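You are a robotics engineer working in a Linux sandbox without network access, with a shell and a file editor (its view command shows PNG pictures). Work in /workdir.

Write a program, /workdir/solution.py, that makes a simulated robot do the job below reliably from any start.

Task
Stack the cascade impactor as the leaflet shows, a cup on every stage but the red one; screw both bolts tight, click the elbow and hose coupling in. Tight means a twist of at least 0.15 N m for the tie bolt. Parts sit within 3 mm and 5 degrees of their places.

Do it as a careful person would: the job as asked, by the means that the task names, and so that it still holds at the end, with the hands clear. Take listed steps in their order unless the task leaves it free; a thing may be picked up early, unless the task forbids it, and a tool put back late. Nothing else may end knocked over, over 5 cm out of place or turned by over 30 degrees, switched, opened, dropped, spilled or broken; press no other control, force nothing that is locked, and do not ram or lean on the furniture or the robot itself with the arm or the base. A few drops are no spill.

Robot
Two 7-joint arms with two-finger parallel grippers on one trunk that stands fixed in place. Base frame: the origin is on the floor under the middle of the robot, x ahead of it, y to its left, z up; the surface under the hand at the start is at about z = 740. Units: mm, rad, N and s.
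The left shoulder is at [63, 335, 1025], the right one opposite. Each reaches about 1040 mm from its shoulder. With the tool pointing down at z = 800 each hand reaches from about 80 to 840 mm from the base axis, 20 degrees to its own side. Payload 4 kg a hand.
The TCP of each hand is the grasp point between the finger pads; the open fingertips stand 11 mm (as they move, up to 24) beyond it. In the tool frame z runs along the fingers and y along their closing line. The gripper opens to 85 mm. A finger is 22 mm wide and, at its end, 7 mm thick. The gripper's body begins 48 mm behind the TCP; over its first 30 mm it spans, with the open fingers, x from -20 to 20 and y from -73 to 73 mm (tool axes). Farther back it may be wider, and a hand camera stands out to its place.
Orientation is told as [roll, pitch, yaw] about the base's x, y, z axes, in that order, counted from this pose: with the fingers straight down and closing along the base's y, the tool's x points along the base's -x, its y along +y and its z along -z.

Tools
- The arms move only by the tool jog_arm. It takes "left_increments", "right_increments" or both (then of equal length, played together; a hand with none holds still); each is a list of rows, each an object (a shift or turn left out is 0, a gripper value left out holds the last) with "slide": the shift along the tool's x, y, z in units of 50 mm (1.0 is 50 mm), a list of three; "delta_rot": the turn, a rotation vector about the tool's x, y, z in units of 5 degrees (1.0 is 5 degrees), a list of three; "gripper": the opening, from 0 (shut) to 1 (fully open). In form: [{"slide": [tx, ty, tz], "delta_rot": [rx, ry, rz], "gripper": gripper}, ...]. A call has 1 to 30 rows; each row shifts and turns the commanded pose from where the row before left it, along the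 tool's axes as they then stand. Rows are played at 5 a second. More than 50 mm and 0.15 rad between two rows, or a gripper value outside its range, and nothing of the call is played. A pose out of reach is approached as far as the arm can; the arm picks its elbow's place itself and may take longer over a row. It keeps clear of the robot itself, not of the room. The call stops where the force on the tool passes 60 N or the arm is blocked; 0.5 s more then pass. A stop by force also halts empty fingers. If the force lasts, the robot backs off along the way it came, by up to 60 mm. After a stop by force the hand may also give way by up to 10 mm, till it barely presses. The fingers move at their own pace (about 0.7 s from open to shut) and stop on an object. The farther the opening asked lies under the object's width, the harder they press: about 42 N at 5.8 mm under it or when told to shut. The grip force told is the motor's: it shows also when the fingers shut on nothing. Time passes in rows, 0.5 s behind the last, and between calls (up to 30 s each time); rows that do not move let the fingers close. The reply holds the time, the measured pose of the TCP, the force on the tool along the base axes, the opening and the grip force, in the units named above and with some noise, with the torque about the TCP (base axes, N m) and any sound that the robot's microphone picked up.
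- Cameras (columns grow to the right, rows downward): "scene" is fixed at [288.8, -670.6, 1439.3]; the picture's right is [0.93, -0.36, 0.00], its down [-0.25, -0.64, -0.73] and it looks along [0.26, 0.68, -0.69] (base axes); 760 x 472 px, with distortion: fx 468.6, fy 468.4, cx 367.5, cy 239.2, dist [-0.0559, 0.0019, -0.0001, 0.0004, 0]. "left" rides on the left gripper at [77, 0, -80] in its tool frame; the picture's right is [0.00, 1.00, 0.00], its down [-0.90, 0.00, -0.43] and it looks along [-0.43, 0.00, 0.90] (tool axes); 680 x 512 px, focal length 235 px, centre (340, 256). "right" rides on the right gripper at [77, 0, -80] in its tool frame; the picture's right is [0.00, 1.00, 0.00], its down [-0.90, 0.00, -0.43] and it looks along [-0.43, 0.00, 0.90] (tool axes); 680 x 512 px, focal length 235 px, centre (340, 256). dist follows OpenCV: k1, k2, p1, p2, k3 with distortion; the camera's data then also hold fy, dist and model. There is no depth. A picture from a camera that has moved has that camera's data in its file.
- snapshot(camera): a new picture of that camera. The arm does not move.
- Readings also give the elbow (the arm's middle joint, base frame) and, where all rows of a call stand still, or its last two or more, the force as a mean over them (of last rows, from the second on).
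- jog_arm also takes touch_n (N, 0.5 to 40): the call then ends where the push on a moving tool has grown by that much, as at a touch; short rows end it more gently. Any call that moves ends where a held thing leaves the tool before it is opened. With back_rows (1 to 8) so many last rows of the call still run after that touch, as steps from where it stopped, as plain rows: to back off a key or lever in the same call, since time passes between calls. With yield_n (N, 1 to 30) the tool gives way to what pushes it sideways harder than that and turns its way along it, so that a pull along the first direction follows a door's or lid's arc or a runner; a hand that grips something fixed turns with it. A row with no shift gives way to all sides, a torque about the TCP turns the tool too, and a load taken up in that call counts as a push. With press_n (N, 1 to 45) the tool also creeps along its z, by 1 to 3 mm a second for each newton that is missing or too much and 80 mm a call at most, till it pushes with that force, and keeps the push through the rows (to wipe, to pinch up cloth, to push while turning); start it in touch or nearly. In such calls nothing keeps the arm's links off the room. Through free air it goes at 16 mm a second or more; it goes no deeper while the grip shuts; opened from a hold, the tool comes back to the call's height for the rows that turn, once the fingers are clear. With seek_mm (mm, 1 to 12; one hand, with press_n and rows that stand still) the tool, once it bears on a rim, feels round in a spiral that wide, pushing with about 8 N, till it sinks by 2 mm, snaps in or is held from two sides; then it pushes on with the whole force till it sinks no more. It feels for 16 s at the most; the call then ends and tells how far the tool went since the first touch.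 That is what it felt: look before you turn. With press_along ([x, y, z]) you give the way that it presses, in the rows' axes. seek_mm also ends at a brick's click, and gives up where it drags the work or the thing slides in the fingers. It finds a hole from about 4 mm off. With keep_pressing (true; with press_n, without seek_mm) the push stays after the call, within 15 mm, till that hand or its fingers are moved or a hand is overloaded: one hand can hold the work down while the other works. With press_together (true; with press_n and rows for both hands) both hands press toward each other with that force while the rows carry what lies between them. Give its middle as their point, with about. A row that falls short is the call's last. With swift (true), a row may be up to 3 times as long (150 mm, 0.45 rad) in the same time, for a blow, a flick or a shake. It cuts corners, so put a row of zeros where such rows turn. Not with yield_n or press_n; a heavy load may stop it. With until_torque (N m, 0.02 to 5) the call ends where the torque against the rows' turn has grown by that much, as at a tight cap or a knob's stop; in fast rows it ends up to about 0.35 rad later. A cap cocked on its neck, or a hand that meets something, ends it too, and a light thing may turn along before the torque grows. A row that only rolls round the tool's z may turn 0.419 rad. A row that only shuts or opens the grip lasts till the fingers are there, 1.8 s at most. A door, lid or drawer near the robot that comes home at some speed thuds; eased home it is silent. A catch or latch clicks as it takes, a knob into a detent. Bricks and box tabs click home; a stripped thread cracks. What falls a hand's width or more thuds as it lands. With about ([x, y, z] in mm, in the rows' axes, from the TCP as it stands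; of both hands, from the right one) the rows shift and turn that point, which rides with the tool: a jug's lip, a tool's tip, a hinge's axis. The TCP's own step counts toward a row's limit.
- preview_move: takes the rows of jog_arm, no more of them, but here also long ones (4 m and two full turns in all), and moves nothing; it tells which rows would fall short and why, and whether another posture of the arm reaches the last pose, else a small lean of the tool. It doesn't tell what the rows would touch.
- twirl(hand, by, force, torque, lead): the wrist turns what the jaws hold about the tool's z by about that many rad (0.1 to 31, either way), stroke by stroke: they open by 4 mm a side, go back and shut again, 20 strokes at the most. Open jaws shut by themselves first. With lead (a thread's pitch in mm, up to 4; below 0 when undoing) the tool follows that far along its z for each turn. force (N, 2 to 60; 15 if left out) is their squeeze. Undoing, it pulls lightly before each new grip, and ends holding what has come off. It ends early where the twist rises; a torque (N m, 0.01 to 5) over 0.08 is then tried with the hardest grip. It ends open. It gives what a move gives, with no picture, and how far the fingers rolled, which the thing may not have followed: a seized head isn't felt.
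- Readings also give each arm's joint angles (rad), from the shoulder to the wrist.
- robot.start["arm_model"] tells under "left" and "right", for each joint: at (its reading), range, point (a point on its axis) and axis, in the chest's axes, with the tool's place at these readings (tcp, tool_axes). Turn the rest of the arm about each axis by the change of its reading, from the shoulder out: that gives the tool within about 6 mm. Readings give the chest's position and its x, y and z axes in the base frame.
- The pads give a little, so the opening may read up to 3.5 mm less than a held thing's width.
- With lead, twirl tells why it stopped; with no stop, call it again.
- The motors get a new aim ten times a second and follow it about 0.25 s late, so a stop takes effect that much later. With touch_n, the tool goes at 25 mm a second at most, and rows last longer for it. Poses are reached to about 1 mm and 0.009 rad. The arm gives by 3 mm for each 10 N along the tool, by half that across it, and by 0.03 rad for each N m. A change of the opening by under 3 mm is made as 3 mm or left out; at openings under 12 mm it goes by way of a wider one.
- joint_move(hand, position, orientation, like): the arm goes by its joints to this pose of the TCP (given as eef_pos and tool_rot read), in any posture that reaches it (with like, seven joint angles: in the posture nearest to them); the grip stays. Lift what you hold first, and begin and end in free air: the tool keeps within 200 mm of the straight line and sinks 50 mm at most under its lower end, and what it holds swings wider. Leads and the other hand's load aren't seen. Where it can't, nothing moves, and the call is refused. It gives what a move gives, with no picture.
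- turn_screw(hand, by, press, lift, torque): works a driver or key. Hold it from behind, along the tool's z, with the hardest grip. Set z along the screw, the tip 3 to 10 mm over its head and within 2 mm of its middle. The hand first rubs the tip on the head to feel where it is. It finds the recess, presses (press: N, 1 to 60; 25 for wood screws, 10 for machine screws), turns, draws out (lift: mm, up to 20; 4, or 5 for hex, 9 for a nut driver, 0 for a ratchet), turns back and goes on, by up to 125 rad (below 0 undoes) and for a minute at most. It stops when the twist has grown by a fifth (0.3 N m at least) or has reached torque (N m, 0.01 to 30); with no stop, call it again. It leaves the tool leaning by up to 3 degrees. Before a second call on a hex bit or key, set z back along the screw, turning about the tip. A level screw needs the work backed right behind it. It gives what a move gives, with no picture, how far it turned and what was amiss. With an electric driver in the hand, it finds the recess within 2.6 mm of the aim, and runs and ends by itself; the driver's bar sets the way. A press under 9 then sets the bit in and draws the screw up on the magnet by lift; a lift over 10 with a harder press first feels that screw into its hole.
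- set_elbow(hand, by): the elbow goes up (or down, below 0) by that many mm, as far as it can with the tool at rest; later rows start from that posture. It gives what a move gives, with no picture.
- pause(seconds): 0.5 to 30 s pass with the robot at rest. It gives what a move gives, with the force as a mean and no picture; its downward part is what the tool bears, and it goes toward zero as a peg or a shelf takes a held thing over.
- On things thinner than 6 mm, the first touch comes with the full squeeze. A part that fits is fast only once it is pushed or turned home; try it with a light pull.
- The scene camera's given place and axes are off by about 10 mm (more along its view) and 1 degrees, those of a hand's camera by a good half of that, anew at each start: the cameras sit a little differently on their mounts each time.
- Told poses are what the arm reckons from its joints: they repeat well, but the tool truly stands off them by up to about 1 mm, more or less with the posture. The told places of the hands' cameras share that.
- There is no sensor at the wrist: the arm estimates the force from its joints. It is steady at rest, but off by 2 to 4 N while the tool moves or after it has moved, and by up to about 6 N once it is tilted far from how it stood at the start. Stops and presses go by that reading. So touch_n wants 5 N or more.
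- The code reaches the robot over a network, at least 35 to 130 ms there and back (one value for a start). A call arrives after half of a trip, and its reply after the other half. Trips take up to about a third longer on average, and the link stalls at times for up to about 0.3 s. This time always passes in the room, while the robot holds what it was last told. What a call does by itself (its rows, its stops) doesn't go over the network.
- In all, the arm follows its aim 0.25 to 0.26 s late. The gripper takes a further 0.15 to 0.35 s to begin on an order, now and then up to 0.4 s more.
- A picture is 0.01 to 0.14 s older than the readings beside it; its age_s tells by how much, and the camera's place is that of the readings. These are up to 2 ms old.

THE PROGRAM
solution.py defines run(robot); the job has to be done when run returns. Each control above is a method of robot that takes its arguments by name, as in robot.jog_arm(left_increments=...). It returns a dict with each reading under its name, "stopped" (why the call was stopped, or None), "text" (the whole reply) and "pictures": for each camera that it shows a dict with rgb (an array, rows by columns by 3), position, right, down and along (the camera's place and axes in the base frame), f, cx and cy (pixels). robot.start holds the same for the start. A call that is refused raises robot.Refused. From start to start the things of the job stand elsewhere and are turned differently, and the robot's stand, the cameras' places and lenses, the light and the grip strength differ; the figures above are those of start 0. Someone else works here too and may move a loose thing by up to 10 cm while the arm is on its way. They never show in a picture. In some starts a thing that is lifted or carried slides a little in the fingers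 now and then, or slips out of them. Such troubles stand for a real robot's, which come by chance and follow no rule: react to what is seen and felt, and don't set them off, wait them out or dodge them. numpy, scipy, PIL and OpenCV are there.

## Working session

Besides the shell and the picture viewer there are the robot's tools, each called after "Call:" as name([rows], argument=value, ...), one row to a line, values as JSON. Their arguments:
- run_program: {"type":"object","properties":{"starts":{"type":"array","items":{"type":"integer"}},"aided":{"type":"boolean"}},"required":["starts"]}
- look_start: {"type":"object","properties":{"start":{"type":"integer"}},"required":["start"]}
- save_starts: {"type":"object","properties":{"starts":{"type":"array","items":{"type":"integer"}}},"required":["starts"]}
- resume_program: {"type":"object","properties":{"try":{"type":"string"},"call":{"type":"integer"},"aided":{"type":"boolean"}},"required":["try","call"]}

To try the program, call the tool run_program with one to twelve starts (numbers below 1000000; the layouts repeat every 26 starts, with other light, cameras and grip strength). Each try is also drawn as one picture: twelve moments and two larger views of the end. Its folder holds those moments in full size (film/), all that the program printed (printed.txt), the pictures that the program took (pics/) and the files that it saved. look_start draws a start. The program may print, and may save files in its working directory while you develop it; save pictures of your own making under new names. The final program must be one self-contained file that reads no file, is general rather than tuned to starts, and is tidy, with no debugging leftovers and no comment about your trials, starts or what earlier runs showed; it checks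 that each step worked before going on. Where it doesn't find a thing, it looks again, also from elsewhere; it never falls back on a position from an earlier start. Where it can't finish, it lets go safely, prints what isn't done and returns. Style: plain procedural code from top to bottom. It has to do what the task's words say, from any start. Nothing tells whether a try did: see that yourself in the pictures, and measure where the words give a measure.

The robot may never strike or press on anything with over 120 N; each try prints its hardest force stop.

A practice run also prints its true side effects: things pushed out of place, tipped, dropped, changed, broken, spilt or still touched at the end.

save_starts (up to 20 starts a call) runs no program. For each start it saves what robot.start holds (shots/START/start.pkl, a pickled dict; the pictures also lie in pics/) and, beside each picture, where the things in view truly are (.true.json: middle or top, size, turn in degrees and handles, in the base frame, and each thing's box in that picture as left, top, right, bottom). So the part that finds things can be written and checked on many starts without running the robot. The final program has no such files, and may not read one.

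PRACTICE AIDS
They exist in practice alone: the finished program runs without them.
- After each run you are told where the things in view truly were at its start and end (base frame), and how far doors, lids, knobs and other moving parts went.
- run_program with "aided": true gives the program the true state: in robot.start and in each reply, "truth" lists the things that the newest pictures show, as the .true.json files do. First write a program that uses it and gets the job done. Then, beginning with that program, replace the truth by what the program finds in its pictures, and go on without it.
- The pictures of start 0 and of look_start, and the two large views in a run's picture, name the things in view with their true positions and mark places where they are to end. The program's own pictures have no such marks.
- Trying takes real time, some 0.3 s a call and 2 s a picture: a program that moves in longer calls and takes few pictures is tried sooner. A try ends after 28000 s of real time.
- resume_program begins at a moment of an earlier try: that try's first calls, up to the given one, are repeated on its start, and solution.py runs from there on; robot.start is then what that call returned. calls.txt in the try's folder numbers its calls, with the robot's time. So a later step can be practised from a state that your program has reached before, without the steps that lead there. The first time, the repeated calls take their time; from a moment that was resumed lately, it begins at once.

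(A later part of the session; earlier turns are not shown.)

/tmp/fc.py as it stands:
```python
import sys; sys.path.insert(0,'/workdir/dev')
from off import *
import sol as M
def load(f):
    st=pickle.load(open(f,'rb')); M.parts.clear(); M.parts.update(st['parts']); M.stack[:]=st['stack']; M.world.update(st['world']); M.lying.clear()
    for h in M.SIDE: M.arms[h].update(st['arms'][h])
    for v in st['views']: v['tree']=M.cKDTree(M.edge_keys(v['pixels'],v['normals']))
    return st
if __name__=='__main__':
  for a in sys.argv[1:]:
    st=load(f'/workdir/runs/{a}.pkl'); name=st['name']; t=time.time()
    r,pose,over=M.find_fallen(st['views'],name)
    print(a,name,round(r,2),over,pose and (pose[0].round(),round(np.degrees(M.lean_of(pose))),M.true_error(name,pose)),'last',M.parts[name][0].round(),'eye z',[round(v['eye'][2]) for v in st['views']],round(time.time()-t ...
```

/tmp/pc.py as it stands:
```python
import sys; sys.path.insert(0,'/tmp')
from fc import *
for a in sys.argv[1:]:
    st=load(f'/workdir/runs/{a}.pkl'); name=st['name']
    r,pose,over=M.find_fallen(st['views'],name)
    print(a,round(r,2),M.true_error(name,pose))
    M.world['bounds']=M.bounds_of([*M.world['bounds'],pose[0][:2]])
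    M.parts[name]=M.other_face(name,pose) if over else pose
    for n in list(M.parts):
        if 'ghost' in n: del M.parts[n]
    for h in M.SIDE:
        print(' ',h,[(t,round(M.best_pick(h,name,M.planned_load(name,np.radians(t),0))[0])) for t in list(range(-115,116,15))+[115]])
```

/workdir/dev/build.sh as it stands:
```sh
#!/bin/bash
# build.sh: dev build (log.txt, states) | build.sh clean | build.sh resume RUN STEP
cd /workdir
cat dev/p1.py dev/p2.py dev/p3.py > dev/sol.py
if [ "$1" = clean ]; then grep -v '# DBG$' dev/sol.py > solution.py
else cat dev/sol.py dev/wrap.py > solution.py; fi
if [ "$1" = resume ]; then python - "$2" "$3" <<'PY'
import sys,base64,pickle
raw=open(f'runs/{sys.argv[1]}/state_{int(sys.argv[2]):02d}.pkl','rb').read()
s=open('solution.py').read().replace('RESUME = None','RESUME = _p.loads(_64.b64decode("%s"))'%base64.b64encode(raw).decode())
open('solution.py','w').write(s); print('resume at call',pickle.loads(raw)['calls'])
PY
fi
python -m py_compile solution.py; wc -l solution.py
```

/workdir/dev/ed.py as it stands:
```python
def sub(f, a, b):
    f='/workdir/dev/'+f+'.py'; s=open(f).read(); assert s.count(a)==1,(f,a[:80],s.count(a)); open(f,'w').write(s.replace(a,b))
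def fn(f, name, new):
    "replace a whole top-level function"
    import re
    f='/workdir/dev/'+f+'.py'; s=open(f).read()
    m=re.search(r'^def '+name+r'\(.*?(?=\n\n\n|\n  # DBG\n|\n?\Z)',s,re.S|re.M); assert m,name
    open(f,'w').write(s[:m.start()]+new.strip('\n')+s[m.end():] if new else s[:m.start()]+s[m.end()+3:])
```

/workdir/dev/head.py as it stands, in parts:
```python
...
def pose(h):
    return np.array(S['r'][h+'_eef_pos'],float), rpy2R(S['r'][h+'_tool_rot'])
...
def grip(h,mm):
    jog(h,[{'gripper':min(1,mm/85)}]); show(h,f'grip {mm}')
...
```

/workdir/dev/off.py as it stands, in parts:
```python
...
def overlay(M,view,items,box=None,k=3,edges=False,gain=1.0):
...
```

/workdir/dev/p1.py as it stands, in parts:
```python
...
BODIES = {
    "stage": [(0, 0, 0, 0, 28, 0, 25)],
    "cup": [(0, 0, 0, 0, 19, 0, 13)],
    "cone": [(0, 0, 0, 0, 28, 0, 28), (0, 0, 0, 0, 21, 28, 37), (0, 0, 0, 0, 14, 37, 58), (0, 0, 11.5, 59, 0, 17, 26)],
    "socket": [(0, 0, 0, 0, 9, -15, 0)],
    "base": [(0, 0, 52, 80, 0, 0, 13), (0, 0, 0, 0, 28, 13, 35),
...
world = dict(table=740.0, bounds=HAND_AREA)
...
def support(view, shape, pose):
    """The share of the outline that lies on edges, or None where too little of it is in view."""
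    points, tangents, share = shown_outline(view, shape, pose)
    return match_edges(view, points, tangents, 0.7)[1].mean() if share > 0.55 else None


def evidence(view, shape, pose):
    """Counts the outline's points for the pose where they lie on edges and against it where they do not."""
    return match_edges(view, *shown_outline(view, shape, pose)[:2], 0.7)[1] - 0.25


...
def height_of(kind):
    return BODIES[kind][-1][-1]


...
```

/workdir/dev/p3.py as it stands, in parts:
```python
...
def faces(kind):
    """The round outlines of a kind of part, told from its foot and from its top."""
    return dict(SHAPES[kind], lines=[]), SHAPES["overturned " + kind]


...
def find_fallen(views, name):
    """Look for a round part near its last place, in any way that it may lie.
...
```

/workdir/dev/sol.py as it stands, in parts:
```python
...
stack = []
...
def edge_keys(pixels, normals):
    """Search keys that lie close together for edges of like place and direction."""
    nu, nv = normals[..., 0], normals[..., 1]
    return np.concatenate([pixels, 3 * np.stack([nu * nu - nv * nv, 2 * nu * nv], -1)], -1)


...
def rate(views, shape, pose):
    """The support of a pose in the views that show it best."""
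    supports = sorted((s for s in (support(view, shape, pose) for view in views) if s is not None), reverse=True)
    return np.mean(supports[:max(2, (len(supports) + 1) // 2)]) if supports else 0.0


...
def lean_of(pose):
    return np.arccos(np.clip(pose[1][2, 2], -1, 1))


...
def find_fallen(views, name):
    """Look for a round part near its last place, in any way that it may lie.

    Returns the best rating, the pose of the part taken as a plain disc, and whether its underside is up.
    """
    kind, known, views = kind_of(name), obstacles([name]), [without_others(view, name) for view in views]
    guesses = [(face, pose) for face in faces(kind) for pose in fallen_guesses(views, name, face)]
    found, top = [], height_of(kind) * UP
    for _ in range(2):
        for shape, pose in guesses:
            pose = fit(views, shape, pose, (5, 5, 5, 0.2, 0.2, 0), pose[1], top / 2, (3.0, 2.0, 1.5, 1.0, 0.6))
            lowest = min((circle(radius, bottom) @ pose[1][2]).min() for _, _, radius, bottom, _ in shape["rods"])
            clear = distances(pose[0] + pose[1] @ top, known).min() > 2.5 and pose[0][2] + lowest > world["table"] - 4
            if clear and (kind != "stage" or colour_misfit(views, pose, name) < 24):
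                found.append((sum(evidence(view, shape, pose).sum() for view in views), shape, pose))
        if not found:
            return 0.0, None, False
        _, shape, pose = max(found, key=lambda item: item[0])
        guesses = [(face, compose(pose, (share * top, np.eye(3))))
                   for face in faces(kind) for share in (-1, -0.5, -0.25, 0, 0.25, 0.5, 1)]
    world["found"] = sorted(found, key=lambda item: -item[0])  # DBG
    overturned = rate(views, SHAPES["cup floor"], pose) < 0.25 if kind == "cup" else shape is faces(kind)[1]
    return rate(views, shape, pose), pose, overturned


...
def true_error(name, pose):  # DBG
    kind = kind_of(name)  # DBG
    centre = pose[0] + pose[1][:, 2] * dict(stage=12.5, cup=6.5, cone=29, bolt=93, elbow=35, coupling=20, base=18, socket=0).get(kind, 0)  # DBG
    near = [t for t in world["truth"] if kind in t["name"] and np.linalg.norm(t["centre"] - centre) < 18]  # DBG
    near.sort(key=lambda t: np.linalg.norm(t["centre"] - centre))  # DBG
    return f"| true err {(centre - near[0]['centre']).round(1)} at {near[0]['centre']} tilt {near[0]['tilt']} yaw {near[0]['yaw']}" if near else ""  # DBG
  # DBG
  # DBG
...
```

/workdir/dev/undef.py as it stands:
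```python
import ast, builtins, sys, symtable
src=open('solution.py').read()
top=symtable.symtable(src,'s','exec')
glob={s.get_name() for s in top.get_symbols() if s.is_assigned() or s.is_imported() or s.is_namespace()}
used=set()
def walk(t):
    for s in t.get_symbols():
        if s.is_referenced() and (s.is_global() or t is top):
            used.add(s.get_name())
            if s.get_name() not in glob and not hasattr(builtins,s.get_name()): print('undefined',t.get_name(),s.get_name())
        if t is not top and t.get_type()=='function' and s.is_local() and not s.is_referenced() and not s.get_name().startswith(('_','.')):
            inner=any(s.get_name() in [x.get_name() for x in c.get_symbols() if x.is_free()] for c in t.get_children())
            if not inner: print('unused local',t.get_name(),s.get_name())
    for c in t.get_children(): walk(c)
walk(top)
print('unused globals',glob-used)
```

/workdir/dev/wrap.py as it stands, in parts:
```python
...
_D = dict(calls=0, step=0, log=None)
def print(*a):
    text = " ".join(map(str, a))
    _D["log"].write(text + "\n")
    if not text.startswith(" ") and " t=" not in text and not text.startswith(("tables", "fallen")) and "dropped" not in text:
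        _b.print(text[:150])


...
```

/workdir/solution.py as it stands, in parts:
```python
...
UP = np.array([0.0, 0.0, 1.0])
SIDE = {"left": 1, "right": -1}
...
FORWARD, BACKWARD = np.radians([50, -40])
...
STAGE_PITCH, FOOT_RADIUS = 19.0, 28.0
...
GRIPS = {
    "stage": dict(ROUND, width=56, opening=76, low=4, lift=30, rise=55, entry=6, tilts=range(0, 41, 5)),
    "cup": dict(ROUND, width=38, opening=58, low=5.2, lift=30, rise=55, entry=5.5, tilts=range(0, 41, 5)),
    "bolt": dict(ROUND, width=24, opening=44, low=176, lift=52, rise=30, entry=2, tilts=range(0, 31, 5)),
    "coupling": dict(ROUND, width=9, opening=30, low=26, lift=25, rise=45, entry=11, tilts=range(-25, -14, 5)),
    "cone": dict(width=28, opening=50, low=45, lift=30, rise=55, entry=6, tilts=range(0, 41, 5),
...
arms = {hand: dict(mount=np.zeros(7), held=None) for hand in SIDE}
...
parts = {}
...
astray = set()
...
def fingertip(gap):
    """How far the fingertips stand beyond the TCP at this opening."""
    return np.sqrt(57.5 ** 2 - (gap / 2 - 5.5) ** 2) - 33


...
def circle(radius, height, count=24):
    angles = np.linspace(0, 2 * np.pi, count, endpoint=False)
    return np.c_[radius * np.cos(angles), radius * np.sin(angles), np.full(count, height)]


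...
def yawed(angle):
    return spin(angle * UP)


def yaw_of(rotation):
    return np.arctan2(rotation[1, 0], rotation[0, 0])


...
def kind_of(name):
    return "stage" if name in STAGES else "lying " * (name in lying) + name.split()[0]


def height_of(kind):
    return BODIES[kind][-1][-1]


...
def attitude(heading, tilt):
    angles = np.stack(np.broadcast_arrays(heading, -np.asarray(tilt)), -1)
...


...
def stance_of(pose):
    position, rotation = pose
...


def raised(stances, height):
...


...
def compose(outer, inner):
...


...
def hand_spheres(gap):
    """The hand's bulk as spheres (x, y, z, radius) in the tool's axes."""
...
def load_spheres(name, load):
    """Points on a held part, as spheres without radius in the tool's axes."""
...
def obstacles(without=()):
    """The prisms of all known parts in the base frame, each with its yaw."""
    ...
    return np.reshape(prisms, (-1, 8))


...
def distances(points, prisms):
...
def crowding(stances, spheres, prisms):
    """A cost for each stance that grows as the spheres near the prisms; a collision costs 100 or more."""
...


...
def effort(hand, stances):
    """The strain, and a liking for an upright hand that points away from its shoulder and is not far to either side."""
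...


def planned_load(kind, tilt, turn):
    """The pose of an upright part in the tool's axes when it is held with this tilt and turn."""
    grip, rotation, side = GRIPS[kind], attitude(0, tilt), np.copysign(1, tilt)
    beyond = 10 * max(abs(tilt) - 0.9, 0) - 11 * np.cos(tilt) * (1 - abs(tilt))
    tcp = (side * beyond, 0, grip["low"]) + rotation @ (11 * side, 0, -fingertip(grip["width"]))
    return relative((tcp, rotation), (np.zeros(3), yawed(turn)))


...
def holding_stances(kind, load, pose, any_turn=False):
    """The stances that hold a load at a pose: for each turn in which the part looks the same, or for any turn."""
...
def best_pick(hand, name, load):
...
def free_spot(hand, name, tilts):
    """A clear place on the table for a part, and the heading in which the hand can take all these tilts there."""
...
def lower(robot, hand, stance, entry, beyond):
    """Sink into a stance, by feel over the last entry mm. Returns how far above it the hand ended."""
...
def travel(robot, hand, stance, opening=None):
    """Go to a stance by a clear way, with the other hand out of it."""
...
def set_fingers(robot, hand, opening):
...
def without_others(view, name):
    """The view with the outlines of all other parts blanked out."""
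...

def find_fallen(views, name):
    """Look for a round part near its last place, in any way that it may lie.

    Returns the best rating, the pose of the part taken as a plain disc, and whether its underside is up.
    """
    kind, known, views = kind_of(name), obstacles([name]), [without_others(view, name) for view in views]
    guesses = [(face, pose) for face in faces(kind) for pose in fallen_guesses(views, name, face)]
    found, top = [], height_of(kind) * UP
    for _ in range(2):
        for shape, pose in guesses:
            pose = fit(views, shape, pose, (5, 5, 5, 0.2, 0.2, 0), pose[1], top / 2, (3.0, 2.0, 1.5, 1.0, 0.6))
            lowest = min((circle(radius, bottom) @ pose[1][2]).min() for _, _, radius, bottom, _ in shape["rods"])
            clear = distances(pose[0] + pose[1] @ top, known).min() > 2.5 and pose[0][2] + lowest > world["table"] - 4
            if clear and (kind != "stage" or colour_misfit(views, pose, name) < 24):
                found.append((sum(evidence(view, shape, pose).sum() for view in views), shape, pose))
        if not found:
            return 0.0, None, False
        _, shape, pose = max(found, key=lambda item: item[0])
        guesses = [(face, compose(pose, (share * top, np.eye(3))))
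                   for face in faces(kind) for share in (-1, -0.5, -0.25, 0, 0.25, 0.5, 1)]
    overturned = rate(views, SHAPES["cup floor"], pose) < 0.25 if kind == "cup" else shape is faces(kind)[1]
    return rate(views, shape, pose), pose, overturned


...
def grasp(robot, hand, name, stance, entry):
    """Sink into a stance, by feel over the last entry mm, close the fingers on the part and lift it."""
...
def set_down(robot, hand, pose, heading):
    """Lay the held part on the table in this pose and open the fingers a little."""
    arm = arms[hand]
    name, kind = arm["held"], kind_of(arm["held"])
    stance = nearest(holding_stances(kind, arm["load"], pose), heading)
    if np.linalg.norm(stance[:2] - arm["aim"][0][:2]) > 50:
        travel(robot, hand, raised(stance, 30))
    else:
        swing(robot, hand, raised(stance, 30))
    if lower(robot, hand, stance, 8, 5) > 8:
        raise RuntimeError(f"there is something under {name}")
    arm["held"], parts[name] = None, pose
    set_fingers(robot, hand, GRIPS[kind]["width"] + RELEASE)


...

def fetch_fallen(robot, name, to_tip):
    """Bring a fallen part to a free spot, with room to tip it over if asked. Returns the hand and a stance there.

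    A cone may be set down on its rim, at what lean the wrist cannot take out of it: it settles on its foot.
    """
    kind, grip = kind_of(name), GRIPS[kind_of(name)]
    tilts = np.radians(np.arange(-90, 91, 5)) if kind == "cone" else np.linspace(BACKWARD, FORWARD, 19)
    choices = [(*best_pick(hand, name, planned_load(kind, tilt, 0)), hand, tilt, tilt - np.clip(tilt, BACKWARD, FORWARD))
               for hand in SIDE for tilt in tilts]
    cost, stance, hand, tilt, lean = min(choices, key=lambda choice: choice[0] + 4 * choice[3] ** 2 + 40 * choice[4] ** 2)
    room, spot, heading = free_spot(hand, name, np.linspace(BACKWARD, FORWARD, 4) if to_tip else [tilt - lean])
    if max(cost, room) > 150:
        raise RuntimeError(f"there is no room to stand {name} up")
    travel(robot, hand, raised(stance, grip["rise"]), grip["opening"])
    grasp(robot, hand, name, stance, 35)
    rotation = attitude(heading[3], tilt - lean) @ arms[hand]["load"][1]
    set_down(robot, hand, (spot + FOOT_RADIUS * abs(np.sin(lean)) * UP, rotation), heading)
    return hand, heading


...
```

```bash
cd /workdir/dev; python - <<'EOF'
from ed import *
sub('p1','    return BODIES[kind][-1][-1]','    return max(top for *_, top in BODIES[kind])')
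EOF
cd ..; dev/build.sh clean; cat > /tmp/oc.py <<'EOF'
import sys; sys.path.insert(0,'/tmp')
from fc import *
st=load('/workdir/runs/044_start216/fallen_62.pkl'); r,pose,over=M.find_fallen(st['views'],'cone')
print(r,pose[0],over,[t for t in M.world['truth'] if 'cone' in t['name']])
S=M.faces('cone')[over]
cv2.imwrite('/tmp/o.png',np.vstack([np.hstack([overlay(M,v,[(S,pose)],box=np.array([0,0,680,512]),k=0.8) for v in st['views'][i:i+2]]) for i in (0,2)]))
EOF
python /tmp/oc.py; grep -n "truth\|thud" runs/044_start216/log.txt | head; (python /tmp/pc.py 044_start222/fallen_66 044_start222/fallen_116 > /tmp/a.txt & python /tmp/pc.py 044_start220/fallen_46 044_start229/fallen_56; wait; cat /tmp/a.txt)
```

```text
1646 solution.py
0.47894516098063167 [ 476.90209152 -233.7776014   774.89493609] True [{'name': 'inlet cone', 'centre': [188.0, -45.0, 70.0], 'size': [118.0, 56.0, 58.0], 'yaw': 90.0, 'tilt': 113, 'foot_top_z': [23.0, 117.0]}]
46: truth [([588.0, -272.0, 769.0], 0, 23.0)]
58:    [52] jog_arm  ['heard: thud']
65: truth [([188.0, -45.0, 70.0], 113, 90.0)]
93: truth [([188.0, -45.0, 70.0], 113, 90.0)]
106: truth [([188.0, -45.0, 70.0], 113, 90.0)]
134: truth [([187.0, -45.0, 70.0], 113, 90.0)]
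162: truth [([187.0, -45.0, 70.0], 113, 90.0)]
190: truth [([187.0, -45.0, 70.0], 113, 90.0)]
218: truth [([187.0, -45.0, 70.0], 113, 90.0)]
246: truth [([187.0, -45.0, 70.0], 113, 90.0)]
044_start220/fallen_46 0.53 | true err [0.5 0.3 0.6] at [430.0, 184.0, 764.0] tilt 114 yaw 42.0
  left [(-115, 1), (-100, 55), (-85, 70), (-70, 1008), (-55, 2856), (-40, 3813), (-25, 4335), (-10, 8236), (5, 9288), (20, 7973), (35, 4865), (50, 3839), (65, 2405), (80, 243), (95, 69), (110, 22), (115, 21)]
  right [(-115, 415), (-100, 218), (-85, 212), (-70, 149), (-55, 963), (-40, 2016), (-25, 6133), (-10, 8480), (5, 9359), (20, 8949), (35, 3069), (50, 2012), (65, 894), (80, 296), (95, 358), (110, 512), (115, 444)]
044_start229/fallen_56 0.67 | true err [ 0.1  0.  -0.4] at [758.0, 62.0, 777.0] tilt 22 yaw -141.0
  left [(-115, 8062), (-100, 6568), (-85, 4997), (-70, 3198), (-55, 1686), (-40, 204), (-25, 36), (-10, 36), (5, 38), (20, 33), (35, 17), (50, 408), (65, 1548), (80, 2810), (95, 4405), (110, 5888), (115, 6736)]
  right [(-115, 7232), (-100, 4963), (-85, 3005), (-70, 1715), (-55, 701), (-40, 540), (-25, 1926), (-10, 3010), (5, 3221), (20, 2671), (35, 619), (50, 70), (65, 746), (80, 1724), (95, 3570), (110, 5581), (115, 6530)]
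044_start222/fallen_66 0.49 | true err [-0.4 -0.1 -1.7] at [727.0, 191.0, 764.0] tilt 114 yaw -66.0
  left [(-115, 69), (-100, 145), (-85, 208), (-70, 1716), (-55, 5115), (-40, 7517), (-25, 11789), (-10, 13156), (5, 14592), (20, 12593), (35, 10570), (50, 6708), (65, 3752), (80, 644), (95, 174), (110, 8), (115, 0)]
  right [(-115, 4599), (-100, 5116), (-85, 6596), (-70, 8669), (-55, 10874), (-40, 16368), (-25, 18846), (-10, 20579), (5, 21879), (20, 20080), (35, 18226), (50, 15588), (65, 10092), (80, 7967), (95, 6031), (110, 4737), (115, 4392)]
044_start222/fallen_116 0.59 | true err [-0.6 -0.7  0.9] at [727.0, 191.0, 764.0] tilt 114 yaw -66.0
  left [(-115, 68), (-100, 146), (-85, 202), (-70, 2836), (-55, 5911), (-40, 9631), (-25, 11534), (-10, 13795), (5, 15235), (20, 12985), (35, 11145), (50, 7366), (65, 4685), (80, 1035), (95, 192), (110, 34), (115, 5)]
  right [(-115, 4803), (-100, 5426), (-85, 7350), (-70, 9473), (-55, 15027), (-40, 17614), (-25, 19415), (-10, 21237), (5, 22518), (20, 20728), (35, 18955), (50, 16477), (65, 10905), (80, 8740), (95, 6732), (110, 4979), (115, 4472)]
```

View /tmp/o.png

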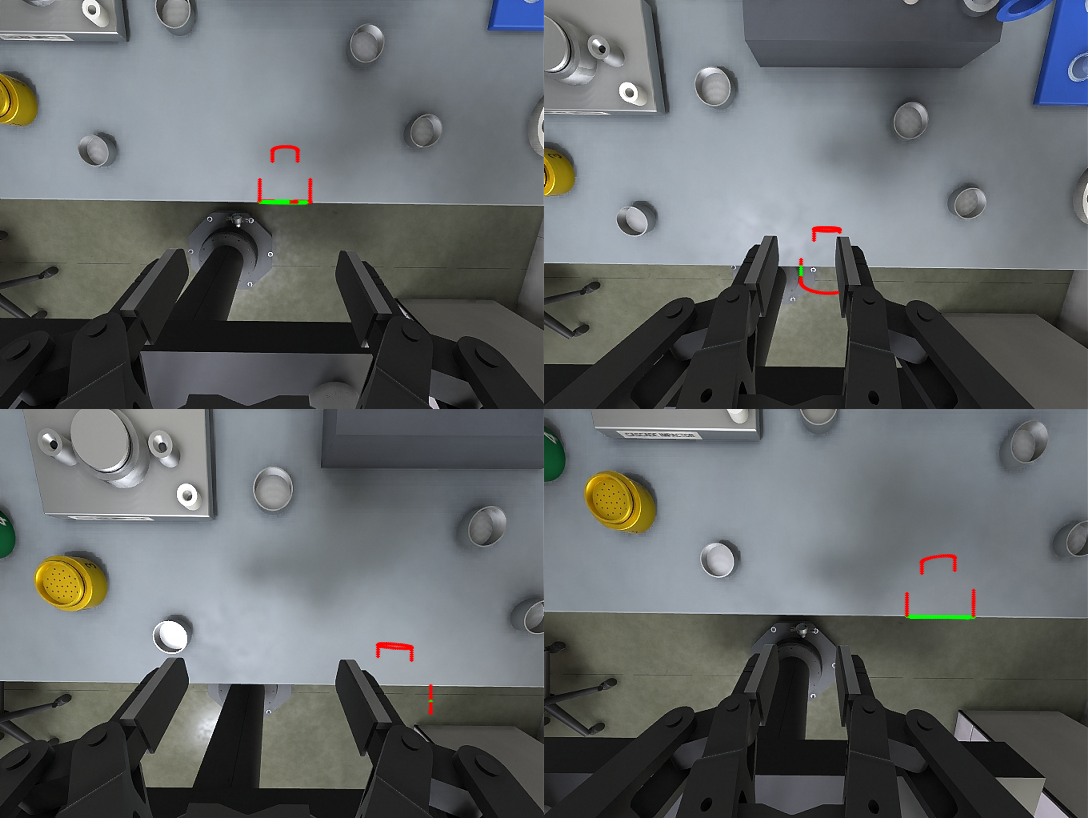

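```bash
cd /workdir/dev; python - <<'EOF'
from ed import *
sub('p3','''def find_fallen(views, name):''','''def can_rest(name, shape, pose):
    """Whether a part may rest in this pose: on the table or by another part, and sunk into neither."""
    rims = np.concatenate([circle(radius, z) for _, _, radius, *ends in shape["rods"] for z in ends])
    lowest = pose[0][2] + (rims @ pose[1][2]).min() - world["table"]
    axis = height_of(kind_of(name)) * pose[1][:, 2]
    by_middle, by_top = distances(pose[0] + np.outer((0.5, 1), axis), obstacles([name])).min(1)
    return by_top > 2.5 and lowest > -4 and (lowest < 7 or by_middle < 40)


def find_fallen(views, name):''')
sub('p3','''    kind, known, views = kind_of(name), obstacles([name]), [without_others(view, name) for view in views]''','''    kind, views = kind_of(name), [without_others(view, name) for view in views]''')
sub('p3','''            lowest = min((circle(radius, bottom) @ pose[1][2]).min() for _, _, radius, bottom, _ in shape["rods"])
            clear = distances(pose[0] + pose[1] @ top, known).min() > 2.5 and pose[0][2] + lowest > world["table"] - 4
            if clear and (kind''','''            if can_rest(name, shape, pose) and (kind''')
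sub('p2','''    tcp = (side * beyond, 0, grip["low"]) + rotation @''','''    corner = (side * beyond, 0, grip["low"] + 10 * max(abs(tilt) - np.pi / 2, 0))
    tcp = corner + rotation @''')
fn('p3','fetch_fallen','''def fallen_grip(name):
    """The cheapest way to grip a fallen part: (cost, stance, hand, the hand's tilt against the part's axis)."""
    kind, choices = kind_of(name), []
    for hand in SIDE:
        for tilt in np.radians(np.arange(-115, 116, 5)) if kind == "cone" else np.linspace(BACKWARD, FORWARD, 19):
            cost, stance = best_pick(hand, name, planned_load(kind, tilt, 0))
            depth = fingertip(GRIPS[kind]["width"]) * np.cos(stance[4]) + 11 * abs(np.sin(stance[4]))
            stance[2] = max(stance[2], world["table"] + depth + 2.5)
            excess = tilt - np.clip(tilt, BACKWARD, FORWARD)
            choices.append((cost + 4 * tilt ** 2 + 40 * excess ** 2, stance, hand, tilt))
    return min(choices, key=lambda choice: choice[0])


def fetch_fallen(robot, name, to_tip):
    """Bring a fallen part to a free spot, with room to tip it over if asked. Returns the hand and a stance there.

    A cone that the wrist cannot right fully is set on its rim, to settle on its foot. If it would lean too far
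    for that, it is laid down as it lay, where it can be gripped better.
    """
    grip, (cost, stance, hand, tilt) = GRIPS[kind_of(name)], fallen_grip(name)
    last_tilt = np.clip(tilt, BACKWARD, FORWARD)
    height = FOOT_RADIUS * abs(np.sin(tilt - last_tilt))
    if abs(tilt - last_tilt) > 0.72:
        last_tilt, height, to_tip = stance[4], parts[name][0][2] - world["table"], True
    room, spot, heading = free_spot(hand, name, np.linspace(BACKWARD, FORWARD, 4) if to_tip else [last_tilt])
    print(f"stand up {name} {to_tip} t={world['reply']['clock']} {hand} cost {cost:.1f} at {stance[:3].round()} {np.degrees(stance[3:]).round()} tilt {np.degrees(tilt):.0f} room {room:.1f} {spot.round()} {np.degrees(heading[3]):.0f}")  # DBG
    if max(cost, room) > 160:
        raise RuntimeError(f"there is no room to stand {name} up")
    travel(robot, hand, raised(stance, grip["rise"]), grip["opening"])
    grasp(robot, hand, name, stance, 35)
    set_down(robot, hand, (spot + height * UP, attitude(heading[3], last_tilt) @ arms[hand]["load"][1]), heading)
    return hand, heading
''')
sub('p3','''    if np.linalg.norm(stance[:2] - arm["aim"][0][:2]) > 50:''','''    if np.linalg.norm(stance[:2] - arm["aim"][0][:2]) > 50 or abs(stance[3] - stance_of(arm["aim"])[3]) > 0.5:''')
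EOF
cat > conetest.py <<'EOF'


ONLY = ["cone"]
_find, _drops = find_fallen, [0]
_rng = np.random.default_rng(int(_t.time() * 1000) % 100000)
_mode = ["lie", "lie", "lean"][_rng.integers(3)]
if _mode == "lie": GRIPS["cone"]["tilts"] = [40]


def find_fallen(views, name):
    if _D["calls"] > 135: raise KeyError("too long")
    state = dict(arms=arms, world={k: v for k, v in world.items() if k not in ("reply", "found")}, parts=parts, stack=stack, calls=_D["calls"], name=name,
                 views=[{k: v for k, v in view.items() if k != "tree"} for view in views])
    _p.dump(state, open(f"fallen_{_D['calls']}.pkl", "wb"))
    print(" truth", [(t["centre"], t["tilt"], t["yaw"]) for t in world["truth"] if name in t["name"]])
    return _find(views, name)


def put(robot, hand, name):
    kind = kind_of(name)
    if _drops[0]: raise KeyError("test over")
    _drops[0] += 1
    best = (1e9, None, None)
    for _ in range(600):
        if _mode == "lie":
            spot = np.r_[_rng.uniform(500, 780), SIDE[hand] * _rng.uniform(0, 350), world["table"] + 34]
            turn = _rng.uniform(0, 6.3)
            st = holding_stances(kind, arms[hand]["load"], (spot, yawed(turn)))
            pose = lambda s: (spot, attitude(s[3], BACKWARD) @ arms[hand]["load"][1])
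            st = np.array([np.r_[spot - attitude(s[3], BACKWARD) @ arms[hand]["load"][0], s[3], BACKWARD] for s in st])
            free = distances(spot * (1, 1, 0) + (0, 0, 745), obstacles([name])).min()
            extra = 3 * max(75 - free, 0)
        else:
            x, y = (-52 - _rng.uniform(3, 14), _rng.uniform(-20, 80)) if _rng.random() < 0.5 else (_rng.uniform(-52, 52), 80 + _rng.uniform(3, 14))
            spot = parts["base"][0] + (x, y, 24)
            st = holding_stances(kind, arms[hand]["load"], (spot, yawed(_rng.uniform(0, 6.3))))
            extra = 3 * max(45 - distances(spot * (1, 1, 0) + (0, 0, 745), obstacles([name, "base", "socket", *stack])).min(), 0)
        c = effort(hand, st) + crowding(st, np.r_[hand_spheres(60), load_spheres(name, arms[hand]["load"])], obstacles([name])) + extra
        best = min(best, (c.min(), st[c.argmin()], spot), key=lambda b: b[0])
        if best[0] < 15: break
    travel(robot, hand, raised(best[1], 30))
    lower(robot, hand, best[1], 25, 0)
    print(f" DROP {_mode} {best[0]:.0f} at {best[2].round()}")
    arm = arms[hand]
    position, rotation = compose(arm["pose"], arm["load"])
    arm.update(held=None)
    set_fingers(robot, hand, 44)
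    astray.add(name)
    parts[name] = (np.r_[position[:2], world["table"]], yawed(yaw_of(rotation)))
    raise RuntimeError(f"{name} dropped")
EOF
cd ..; dev/build.sh; cat dev/conetest.py >> solution.py; python -m py_compile solution.py; python dev/undef.py | grep -v "unused local"; (python /tmp/fc.py $(ls runs/044_start225/fallen* | sed 's/runs.//; s/.pkl//' | head -3) > /tmp/a.txt 2>&1 &  python /tmp/fc.py 044_start216/fallen_{44,62} 044_start222/fallen_66; wait; cat /tmp/a.txt) | cut -c1-160
```

```text
1777 solution.py
unused globals {'_64'}
044_start216/fallen_44 cone 0.72 False (array([ 589., -273.,  740.]), 0, '| true err [ 0.4 -0.6  0.4] at [588.0, -272.0, 769.0] tilt 0 yaw 23.0') last [ 584. -2
044_start216/fallen_62 cone 0.14 True (array([ 463., -134.,  756.]), 61, '') last [ 514. -161.  740.] eye z [993, 972, 952, 972] 6
044_start222/fallen_66 cone 0.49 True (array([753., 199., 752.]), 70, '| true err [-0.4 -0.1 -1.7] at [727.0, 191.0, 764.0] tilt 114 yaw -66.0') last [729. 191.
044_start225/fallen_102 cone 0.65 True (array([ 519., -153.,  768.]), 89, '') last [ 529. -240.  740.] eye z [1014, 994, 974, 994] 6
044_start225/fallen_152 cone 0.12 True (array([525., -92., 761.]), 70, '') last [ 529. -240.  740.] eye z [1014, 994, 974, 994] 6
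044_start225/fallen_202 cone 0.15 True (array([ 457., -165.,  766.]), 11, '') last [ 529. -240.  740.] eye z [1014, 993, 974, 994] 6
```

```bash
cd /workdir; sed -i 's/044_start216.fallen_62/044_start225\/fallen_102/' /tmp/oc.py; cat >> /tmp/oc.py <<'EOF'
V=[M.without_others(v,'cone') for v in st['views']]
print([M.support(v,S,pose) for v in V],[len(M.evidence(v,S,pose)) for v in V],M.world['found'][0][0])
cv2.imwrite('/tmp/o.png',np.hstack([overlay(M,v,[(S,pose)],k=300)[:295,:295] for v in V]))
EOF
python /tmp/oc.py
```

```text
0.6523695205338026 [ 519.10935126 -153.11116965  768.39350397] True [{'name': 'inlet cone', 'centre': [1.0, -202.0, 70.0], 'size': [118.0, 56.0, 58.0], 'yaw': 118.0, 'tilt': 113, 'foot_top_z': [23.0, 117.0]}]
[0.685369384368901, 0.0606900505437132, 0.12177152903336982, 0.6193696566987041] [167, 123, 111, 176] 100.19726270815917
```

View /tmp/o.png

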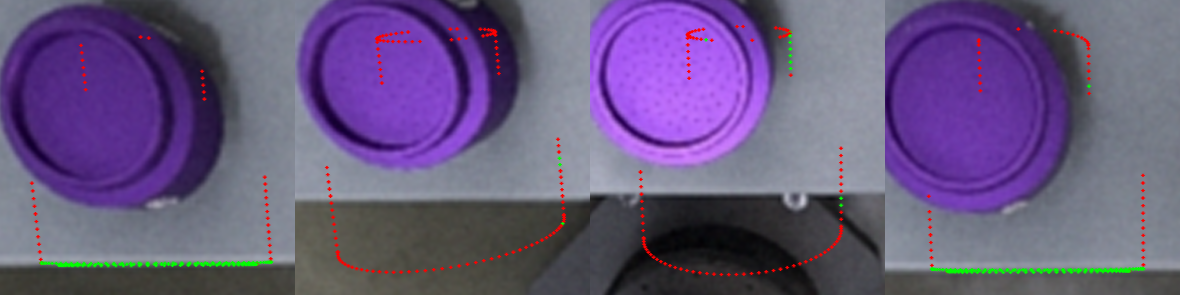

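```bash
cd /workdir/dev; python - <<'EOF'
from ed import *
sub('p3','''    return rate(views, shape, pose), pose, overturned
''','''    agreed = [share > 0.2 for share in (support(view, shape, pose) for view in views) if share is not None]
    return rate(views, shape, pose) * (2 * sum(agreed) > len(agreed)), pose, overturned
''')
EOF
cd ..; dev/build.sh; cat dev/conetest.py >> solution.py; python -m py_compile solution.py; cp dev/sol.py /tmp/newsol.py; cp dev/sol_041_clean.py /tmp/oldsol.py; cat > /tmp/reg.py <<'EOF'
import sys,glob,pickle,numpy as np; sys.path.insert(0,'/tmp')
np.set_printoptions(suppress=True,legacy='1.25')
import newsol as N, oldsol as O
fs=sorted(glob.glob('/workdir/runs/034_*/fallen_*.pkl'))[::2]+sorted(glob.glob('/workdir/runs/032_*/fallen_*.pkl'))[::3]+sorted(glob.glob('/workdir/runs/043_*/fallen_*.pkl'))
for f in fs:
    st=pickle.load(open(f,'rb')); out=[]
    for M in (O,N):
        if M is O and st['name']=='coupling': out.append((0,None,False)); continue
        M.parts.clear(); M.parts.update(st['parts']); M.stack[:]=st['stack']; M.world.update(st['world'])
        for v in st['views']: v['tree']=M.cKDTree(M.edge_keys(v['pixels'],v['normals']))
        try: out.append(M.find_fallen(st['views'],st['name']))
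        except Exception as e: out.append((-1,None,repr(e)))
    (a,p,o),(b,q,u)=out
    same=(a<0.36 and b<0.36 and min(a,b)>=0) or (a>=0.36 and b>=0.36 and o==u and np.linalg.norm(p[0]-q[0])<2)
    print('same' if same else 'DIFF',f[14:],st['name'],round(a,2),round(b,2),o,u,p and p[0].round(),q and (q[0].round(),round(np.degrees(N.lean_of(q))),N.true_error(st['name'],q) if 'truth' in N.world else ''),flush=True)
EOF
nohup nice python /tmp/reg.py > /tmp/reg.txt 2>&1 &
```

```text
1778 solution.py
```

Call:
run_program(starts=[216,220,222,223,227,229], aided=true)

```text
start 216: the program ran to its end; ended at 190 s after 81 calls; force stops 0; side effects: none; picture: runs/045_start216/film.png
truly, at the start (base frame, mm): black filter stage middle [741.0, 194.0, 753.0], turned 116.0 degrees; collection cup middle [475.0, 1.0, 746.0], turned -33.0 degrees; purple jet stage middle [472.0, 420.0, 753.0], turned 47.0 degrees; collection cup middle [765.0, -78.0, 746.0], turned -44.0 degrees; blue jet stage middle [598.0, 269.0, 753.0], turned -95.0 degrees; collection cup middle [624.0, -111.0, 746.0], turned -150.0 degrees; green jet stage middle [585.0, 189.0, 753.0], turned -101.0 degrees; collection cup middle [503.0, -405.0, 746.0], turned -136.0 degrees; yellow jet stage middle [532.0, 100.0, 753.0], turned 162.0 degrees; collection cup middle [792.0, -206.0, 746.0], turned -21.0 degrees; orange jet stage middle [711.0, 452.0, 753.0], turned -177.0 degrees; collection cup middle [594.0, -324.0, 746.0], turned 71.0 degrees; red jet stage middle [608.0, 363.0, 753.0], turned -96.0 degrees; inlet cone middle [783.0, 21.0, 769.0], turned -22.0 degrees; tie bolt middle [685.0, -183.0, 838.0], turned -90.0 degrees; tie bolt middle [685.0, -243.0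, 838.0], turned -90.0 degrees
truly, at the end (base frame, mm): black filter stage middle [741.0, 194.0, 753.0], turned 116.0 degrees; collection cup middle [475.0, 1.0, 746.0], turned -33.0 degrees; purple jet stage middle [472.0, 420.0, 753.0], turned 47.0 degrees; collection cup middle [765.0, -78.0, 746.0], turned -44.0 degrees; blue jet stage middle [598.0, 269.0, 753.0], turned -95.0 degrees; collection cup middle [624.0, -111.0, 746.0], turned -150.0 degrees; green jet stage middle [585.0, 189.0, 753.0], turned -101.0 degrees; collection cup middle [503.0, -405.0, 746.0], turned -136.0 degrees; yellow jet stage middle [532.0, 100.0, 753.0], turned 162.0 degrees; orange jet stage middle [711.0, 452.0, 753.0], turned -177.0 degrees; collection cup middle [594.0, -324.0, 746.0], turned 71.0 degrees; red jet stage middle [608.0, 363.0, 753.0], turned -96.0 degrees; inlet cone middle [534.0, -96.0, 769.0], turned -57.0 degrees; tie bolt middle [685.0, -243.0, 838.0], turned -90.0 degrees; throat elbow middle [675.0, -353.0, 808.0], turned -90.0 degrees; hose coupling middle [686.0, -298.0, 795.0], turned -90.0 degrees
Stopped: 'test over'. Not done: cone, bolt 1, bolt 2, tighten bolt 1, tighten bolt 2, elbow, coupling.
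clock 190.2 real 322 cpu 42

start 220: the program ran to its end; ended at 164 s after 85 calls; force stops 0; side effects: none; picture: runs/045_start220/film.png
truly, at the start (base frame, mm): black filter stage middle [493.0, 217.0, 753.0], turned -136.0 degrees; collection cup middle [769.0, -62.0, 746.0], turned -109.0 degrees; purple jet stage middle [664.0, 106.0, 753.0], turned -91.0 degrees; collection cup middle [483.0, -196.0, 746.0], turned 86.0 degrees; blue jet stage middle [616.0, 188.0, 753.0], turned 28.0 degrees; collection cup middle [577.0, -238.0, 746.0], turned -62.0 degrees; green jet stage middle [576.0, 79.0, 753.0], turned 43.0 degrees; collection cup middle [490.0, -309.0, 746.0], turned 171.0 degrees; yellow jet stage middle [645.0, 312.0, 753.0], turned 15.0 degrees; collection cup middle [581.0, -314.0, 746.0], turned 129.0 degrees; orange jet stage middle [522.0, -57.0, 753.0], turned -6.0 degrees; collection cup middle [561.0, -445.0, 746.0], turned -62.0 degrees; red jet stage middle [800.0, 213.0, 753.0], turned -89.0 degrees; inlet cone middle [791.0, 66.0, 769.0], turned 82.0 degrees; tie bolt middle [700.0, -227.0, 838.0], turned -80.0 degrees; tie bolt middle [710.0, -286.0, 838.0], turned -80.0 degrees
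truly, at the end (base frame, mm): black filter stage middle [493.0, 217.0, 753.0], turned -136.0 degrees; collection cup middle [769.0, -62.0, 746.0], turned -109.0 degrees; purple jet stage middle [664.0, 106.0, 753.0], turned -91.0 degrees; collection cup middle [483.0, -196.0, 746.0], turned 86.0 degrees; blue jet stage middle [616.0, 188.0, 753.0], turned 28.0 degrees; collection cup middle [577.0, -238.0, 746.0], turned -62.0 degrees; green jet stage middle [576.0, 79.0, 753.0], turned 43.0 degrees; collection cup middle [490.0, -309.0, 746.0], turned 171.0 degrees; yellow jet stage middle [645.0, 312.0, 753.0], turned 15.0 degrees; collection cup middle [581.0, -314.0, 746.0], turned 129.0 degrees; orange jet stage middle [522.0, -57.0, 753.0], turned -6.0 degrees; collection cup middle [561.0, -445.0, 746.0], turned -62.0 degrees; red jet stage middle [800.0, 213.0, 753.0], turned -89.0 degrees; inlet cone middle [475.0, -102.0, 769.0], turned -10.0 degrees; tie bolt middle [700.0, -227.0, 838.0], turned -80.0 degrees; tie bolt middle [710.0, -286.0, 838.0], turned -80.0 degrees
Stopped: 'test over'. Not done: cone, bolt 1, bolt 2, tighten bolt 1, tighten bolt 2, elbow, coupling.
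clock 163.5 real 286 cpu 32

start 222: the program ran to its end; ended at 133 s after 64 calls; force stops 0; side effects: none; picture: runs/045_start222/film.png
truly, at the start (base frame, mm): black filter stage middle [547.0, 235.0, 753.0], turned -22.0 degrees; collection cup middle [545.0, -156.0, 746.0], turned 109.0 degrees; purple jet stage middle [802.0, 262.0, 753.0], turned -61.0 degrees; collection cup middle [822.0, -203.0, 746.0], turned 113.0 degrees; blue jet stage middle [638.0, 380.0, 753.0], turned -159.0 degrees; collection cup middle [473.0, -87.0, 746.0], turned 46.0 degrees; green jet stage middle [772.0, -49.0, 753.0], turned 94.0 degrees; collection cup middle [650.0, -320.0, 746.0], turned -110.0 degrees; yellow jet stage middle [523.0, -6.0, 753.0], turned -109.0 degrees; collection cup middle [617.0, -191.0, 746.0], turned -56.0 degrees; orange jet stage middle [532.0, 361.0, 753.0], turned 117.0 degrees; collection cup middle [553.0, -319.0, 746.0], turned 108.0 degrees; red jet stage middle [511.0, 101.0, 753.0], turned -158.0 degrees; inlet cone middle [669.0, 138.0, 769.0], turned 158.0 degrees; tie bolt middle [726.0, -145.0, 838.0], turned -89.0 degrees; tie bolt middle [727.0, -205.0, 838.0], turned -89.0 degrees
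truly, at the end (base frame, mm): collection cup middle [545.0, -156.0, 746.0], turned 109.0 degrees; purple jet stage middle [802.0, 262.0, 753.0], turned -61.0 degrees; collection cup middle [822.0, -203.0, 746.0], turned 113.0 degrees; blue jet stage middle [638.0, 380.0, 753.0], turned -159.0 degrees; collection cup middle [473.0, -87.0, 746.0], turned 46.0 degrees; green jet stage middle [772.0, -49.0, 753.0], turned 94.0 degrees; collection cup middle [650.0, -320.0, 746.0], turned -110.0 degrees; yellow jet stage middle [523.0, -6.0, 753.0], turned -109.0 degrees; collection cup middle [617.0, -191.0, 746.0], turned -56.0 degrees; collection cup middle [553.0, -319.0, 746.0], turned 108.0 degrees; red jet stage middle [511.0, 101.0, 753.0], turned -158.0 degrees; inlet cone middle [669.0, 136.0, 769.0], turned 155.0 degrees; tie bolt middle [726.0, -145.0, 838.0], turned -89.0 degrees; tie bolt middle [727.0, -205.0, 838.0], turned -89.0 degrees; throat elbow middle [718.0, -316.0, 808.0], turned -89.0 degrees; hose coupling middle [728.0, -260.0, 795.0], turned -89.0 degrees
the left arm was stopped: stopped in row 17 (left hand): the arm was blocked (forearm on something outside); the commanded pose is now the measured on
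Stopped: 'test over'. Not done: cone, bolt 1, bolt 2, tighten bolt 1, tighten bolt 2, elbow, coupling.
clock 133.2 real 285 cpu 22

start 223: the program ran to its end; ended at 169 s after 87 calls; force stops 0; side effects: none; picture: runs/045_start223/film.png
truly, at the start (base frame, mm): black filter stage middle [521.0, -36.0, 753.0], turned -31.0 degrees; collection cup middle [507.0, -124.0, 746.0], turned -148.0 degrees; purple jet stage middle [552.0, 146.0, 753.0], turned 86.0 degrees; collection cup middle [543.0, -420.0, 746.0], turned -80.0 degrees; blue jet stage middle [578.0, 326.0, 753.0], turned -32.0 degrees; collection cup middle [471.0, -225.0, 746.0], turned 75.0 degrees; green jet stage middle [660.0, 211.0, 753.0], turned 5.0 degrees; collection cup middle [795.0, -58.0, 746.0], turned -155.0 degrees; yellow jet stage middle [522.0, 55.0, 753.0], turned 173.0 degrees; collection cup middle [569.0, -237.0, 746.0], turned 156.0 degrees; orange jet stage middle [466.0, 184.0, 753.0], turned 85.0 degrees; collection cup middle [559.0, -329.0, 746.0], turned 166.0 degrees; red jet stage middle [610.0, 479.0, 753.0], turned 58.0 degrees; inlet cone middle [679.0, 335.0, 769.0], turned -90.0 degrees; tie bolt middle [683.0, -158.0, 838.0], turned -73.0 degrees; tie bolt middle [701.0, -216.0, 838.0], turned -73.0 degrees
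truly, at the end (base frame, mm): black filter stage middle [521.0, -36.0, 753.0], turned -31.0 degrees; collection cup middle [507.0, -124.0, 746.0], turned -148.0 degrees; purple jet stage middle [552.0, 146.0, 753.0], turned 86.0 degrees; collection cup middle [543.0, -420.0, 746.0], turned -80.0 degrees; blue jet stage middle [578.0, 326.0, 753.0], turned -32.0 degrees; collection cup middle [471.0, -225.0, 746.0], turned 75.0 degrees; green jet stage middle [660.0, 211.0, 753.0], turned 5.0 degrees; collection cup middle [795.0, -58.0, 746.0], turned -155.0 degrees; yellow jet stage middle [522.0, 55.0, 753.0], turned 173.0 degrees; collection cup middle [569.0, -237.0, 746.0], turned 156.0 degrees; orange jet stage middle [466.0, 184.0, 753.0], turned 85.0 degrees; collection cup middle [559.0, -329.0, 746.0], turned 166.0 degrees; red jet stage middle [610.0, 479.0, 753.0], turned 58.0 degrees; inlet cone middle [819.0, 159.0, 769.0], turned -54.0 degrees; tie bolt middle [683.0, -158.0, 838.0], turned -73.0 degrees; tie bolt middle [701.0, -216.0, 838.0], turned -73.0 degrees
Stopped: 'test over'. Not done: cone, bolt 1, bolt 2, tighten bolt 1, tighten bolt 2, elbow, coupling.
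clock 168.8 real 331 cpu 32

start 227: the program ran to its end; ended at 229 s after 108 calls; force stops 0; side effects: none; picture: runs/045_start227/film.png
truly, at the start (base frame, mm): black filter stage middle [537.0, 238.0, 753.0], turned 3.0 degrees; collection cup middle [564.0, -527.0, 746.0], turned -162.0 degrees; purple jet stage middle [779.0, -72.0, 753.0], turned 145.0 degrees; collection cup middle [789.0, -212.0, 746.0], turned -25.0 degrees; blue jet stage middle [519.0, 350.0, 753.0], turned -139.0 degrees; collection cup middle [536.0, -306.0, 746.0], turned -137.0 degrees; green jet stage middle [582.0, 114.0, 753.0], turned -110.0 degrees; collection cup middle [515.0, -201.0, 746.0], turned -165.0 degrees; yellow jet stage middle [481.0, -106.0, 753.0], turned 129.0 degrees; collection cup middle [504.0, 84.0, 746.0], turned -96.0 degrees; orange jet stage middle [760.0, 287.0, 753.0], turned -58.0 degrees; collection cup middle [874.0, -374.0, 746.0], turned 69.0 degrees; red jet stage middle [650.0, 276.0, 753.0], turned 141.0 degrees; inlet cone middle [718.0, 132.0, 769.0], turned -26.0 degrees; tie bolt middle [687.0, -207.0, 838.0], turned -104.0 degrees; tie bolt middle [672.0, -265.0, 838.0], turned -104.0 degrees
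truly, at the end (base frame, mm): black filter stage middle [537.0, 238.0, 753.0], turned 3.0 degrees; collection cup middle [564.0, -527.0, 746.0], turned -162.0 degrees; purple jet stage middle [779.0, -72.0, 753.0], turned 145.0 degrees; collection cup middle [789.0, -212.0, 746.0], turned -25.0 degrees; blue jet stage middle [519.0, 350.0, 753.0], turned -139.0 degrees; collection cup middle [536.0, -306.0, 746.0], turned -137.0 degrees; green jet stage middle [582.0, 114.0, 753.0], turned -110.0 degrees; collection cup middle [515.0, -201.0, 746.0], turned -165.0 degrees; yellow jet stage middle [481.0, -106.0, 753.0], turned 129.0 degrees; collection cup middle [504.0, 84.0, 746.0], turned -96.0 degrees; orange jet stage middle [760.0, 287.0, 753.0], turned -58.0 degrees; collection cup middle [874.0, -374.0, 746.0], turned 69.0 degrees; red jet stage middle [650.0, 276.0, 753.0], turned 141.0 degrees; inlet cone middle [712.0, 100.0, 769.0], turned -173.0 degrees; tie bolt middle [687.0, -207.0, 838.0], turned -104.0 degrees; tie bolt middle [672.0, -265.0, 838.0], turned -104.0 degrees
Stopped: 'test over'. Not done: cone, bolt 1, bolt 2, tighten bolt 1, tighten bolt 2, elbow, coupling.
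clock 229.0 real 408 cpu 40

start 229: the program ran to its end; ended at 183 s after 99 calls; force stops 0; side effects: none; picture: runs/045_start229/film.png
truly, at the start (base frame, mm): black filter stage middle [608.0, 313.0, 753.0], turned -177.0 degrees; collection cup middle [823.0, -211.0, 746.0], turned -1.0 degrees; purple jet stage middle [515.0, 200.0, 753.0], turned 146.0 degrees; collection cup middle [773.0, -459.0, 746.0], turned 37.0 degrees; blue jet stage middle [768.0, 339.0, 753.0], turned 47.0 degrees; collection cup middle [476.0, -264.0, 746.0], turned 19.0 degrees; green jet stage middle [552.0, -140.0, 753.0], turned 21.0 degrees; collection cup middle [585.0, -407.0, 746.0], turned 96.0 degrees; yellow jet stage middle [505.0, 307.0, 753.0], turned -90.0 degrees; collection cup middle [595.0, -316.0, 746.0], turned -125.0 degrees; orange jet stage middle [538.0, 66.0, 753.0], turned -120.0 degrees; collection cup middle [833.0, -1.0, 746.0], turned 30.0 degrees; red jet stage middle [589.0, 439.0, 753.0], turned 127.0 degrees; inlet cone middle [740.0, 173.0, 769.0], turned 93.0 degrees; tie bolt middle [687.0, -197.0, 838.0], turned -90.0 degrees; tie bolt middle [687.0, -257.0, 838.0], turned -90.0 degrees
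truly, at the end (base frame, mm): black filter stage middle [608.0, 313.0, 753.0], turned -177.0 degrees; collection cup middle [823.0, -211.0, 746.0], turned -1.0 degrees; purple jet stage middle [515.0, 200.0, 753.0], turned 146.0 degrees; collection cup middle [773.0, -459.0, 746.0], turned 37.0 degrees; blue jet stage middle [768.0, 339.0, 753.0], turned 47.0 degrees; collection cup middle [476.0, -264.0, 746.0], turned 19.0 degrees; green jet stage middle [552.0, -140.0, 753.0], turned 21.0 degrees; collection cup middle [585.0, -407.0, 746.0], turned 96.0 degrees; yellow jet stage middle [505.0, 307.0, 753.0], turned -90.0 degrees; collection cup middle [595.0, -316.0, 746.0], turned -125.0 degrees; orange jet stage middle [538.0, 66.0, 753.0], turned -120.0 degrees; collection cup middle [833.0, -1.0, 746.0], turned 30.0 degrees; red jet stage middle [589.0, 439.0, 753.0], turned 127.0 degrees; inlet cone middle [461.0, -41.0, 769.0], turned 56.0 degrees; tie bolt middle [687.0, -197.0, 838.0], turned -90.0 degrees; tie bolt middle [687.0, -257.0, 838.0], turned -90.0 degrees
Stopped: 'test over'. Not done: cone, bolt 1, bolt 2, tighten bolt 1, tighten bolt 2, elbow, coupling.
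clock 182.8 real 352 cpu 32
```

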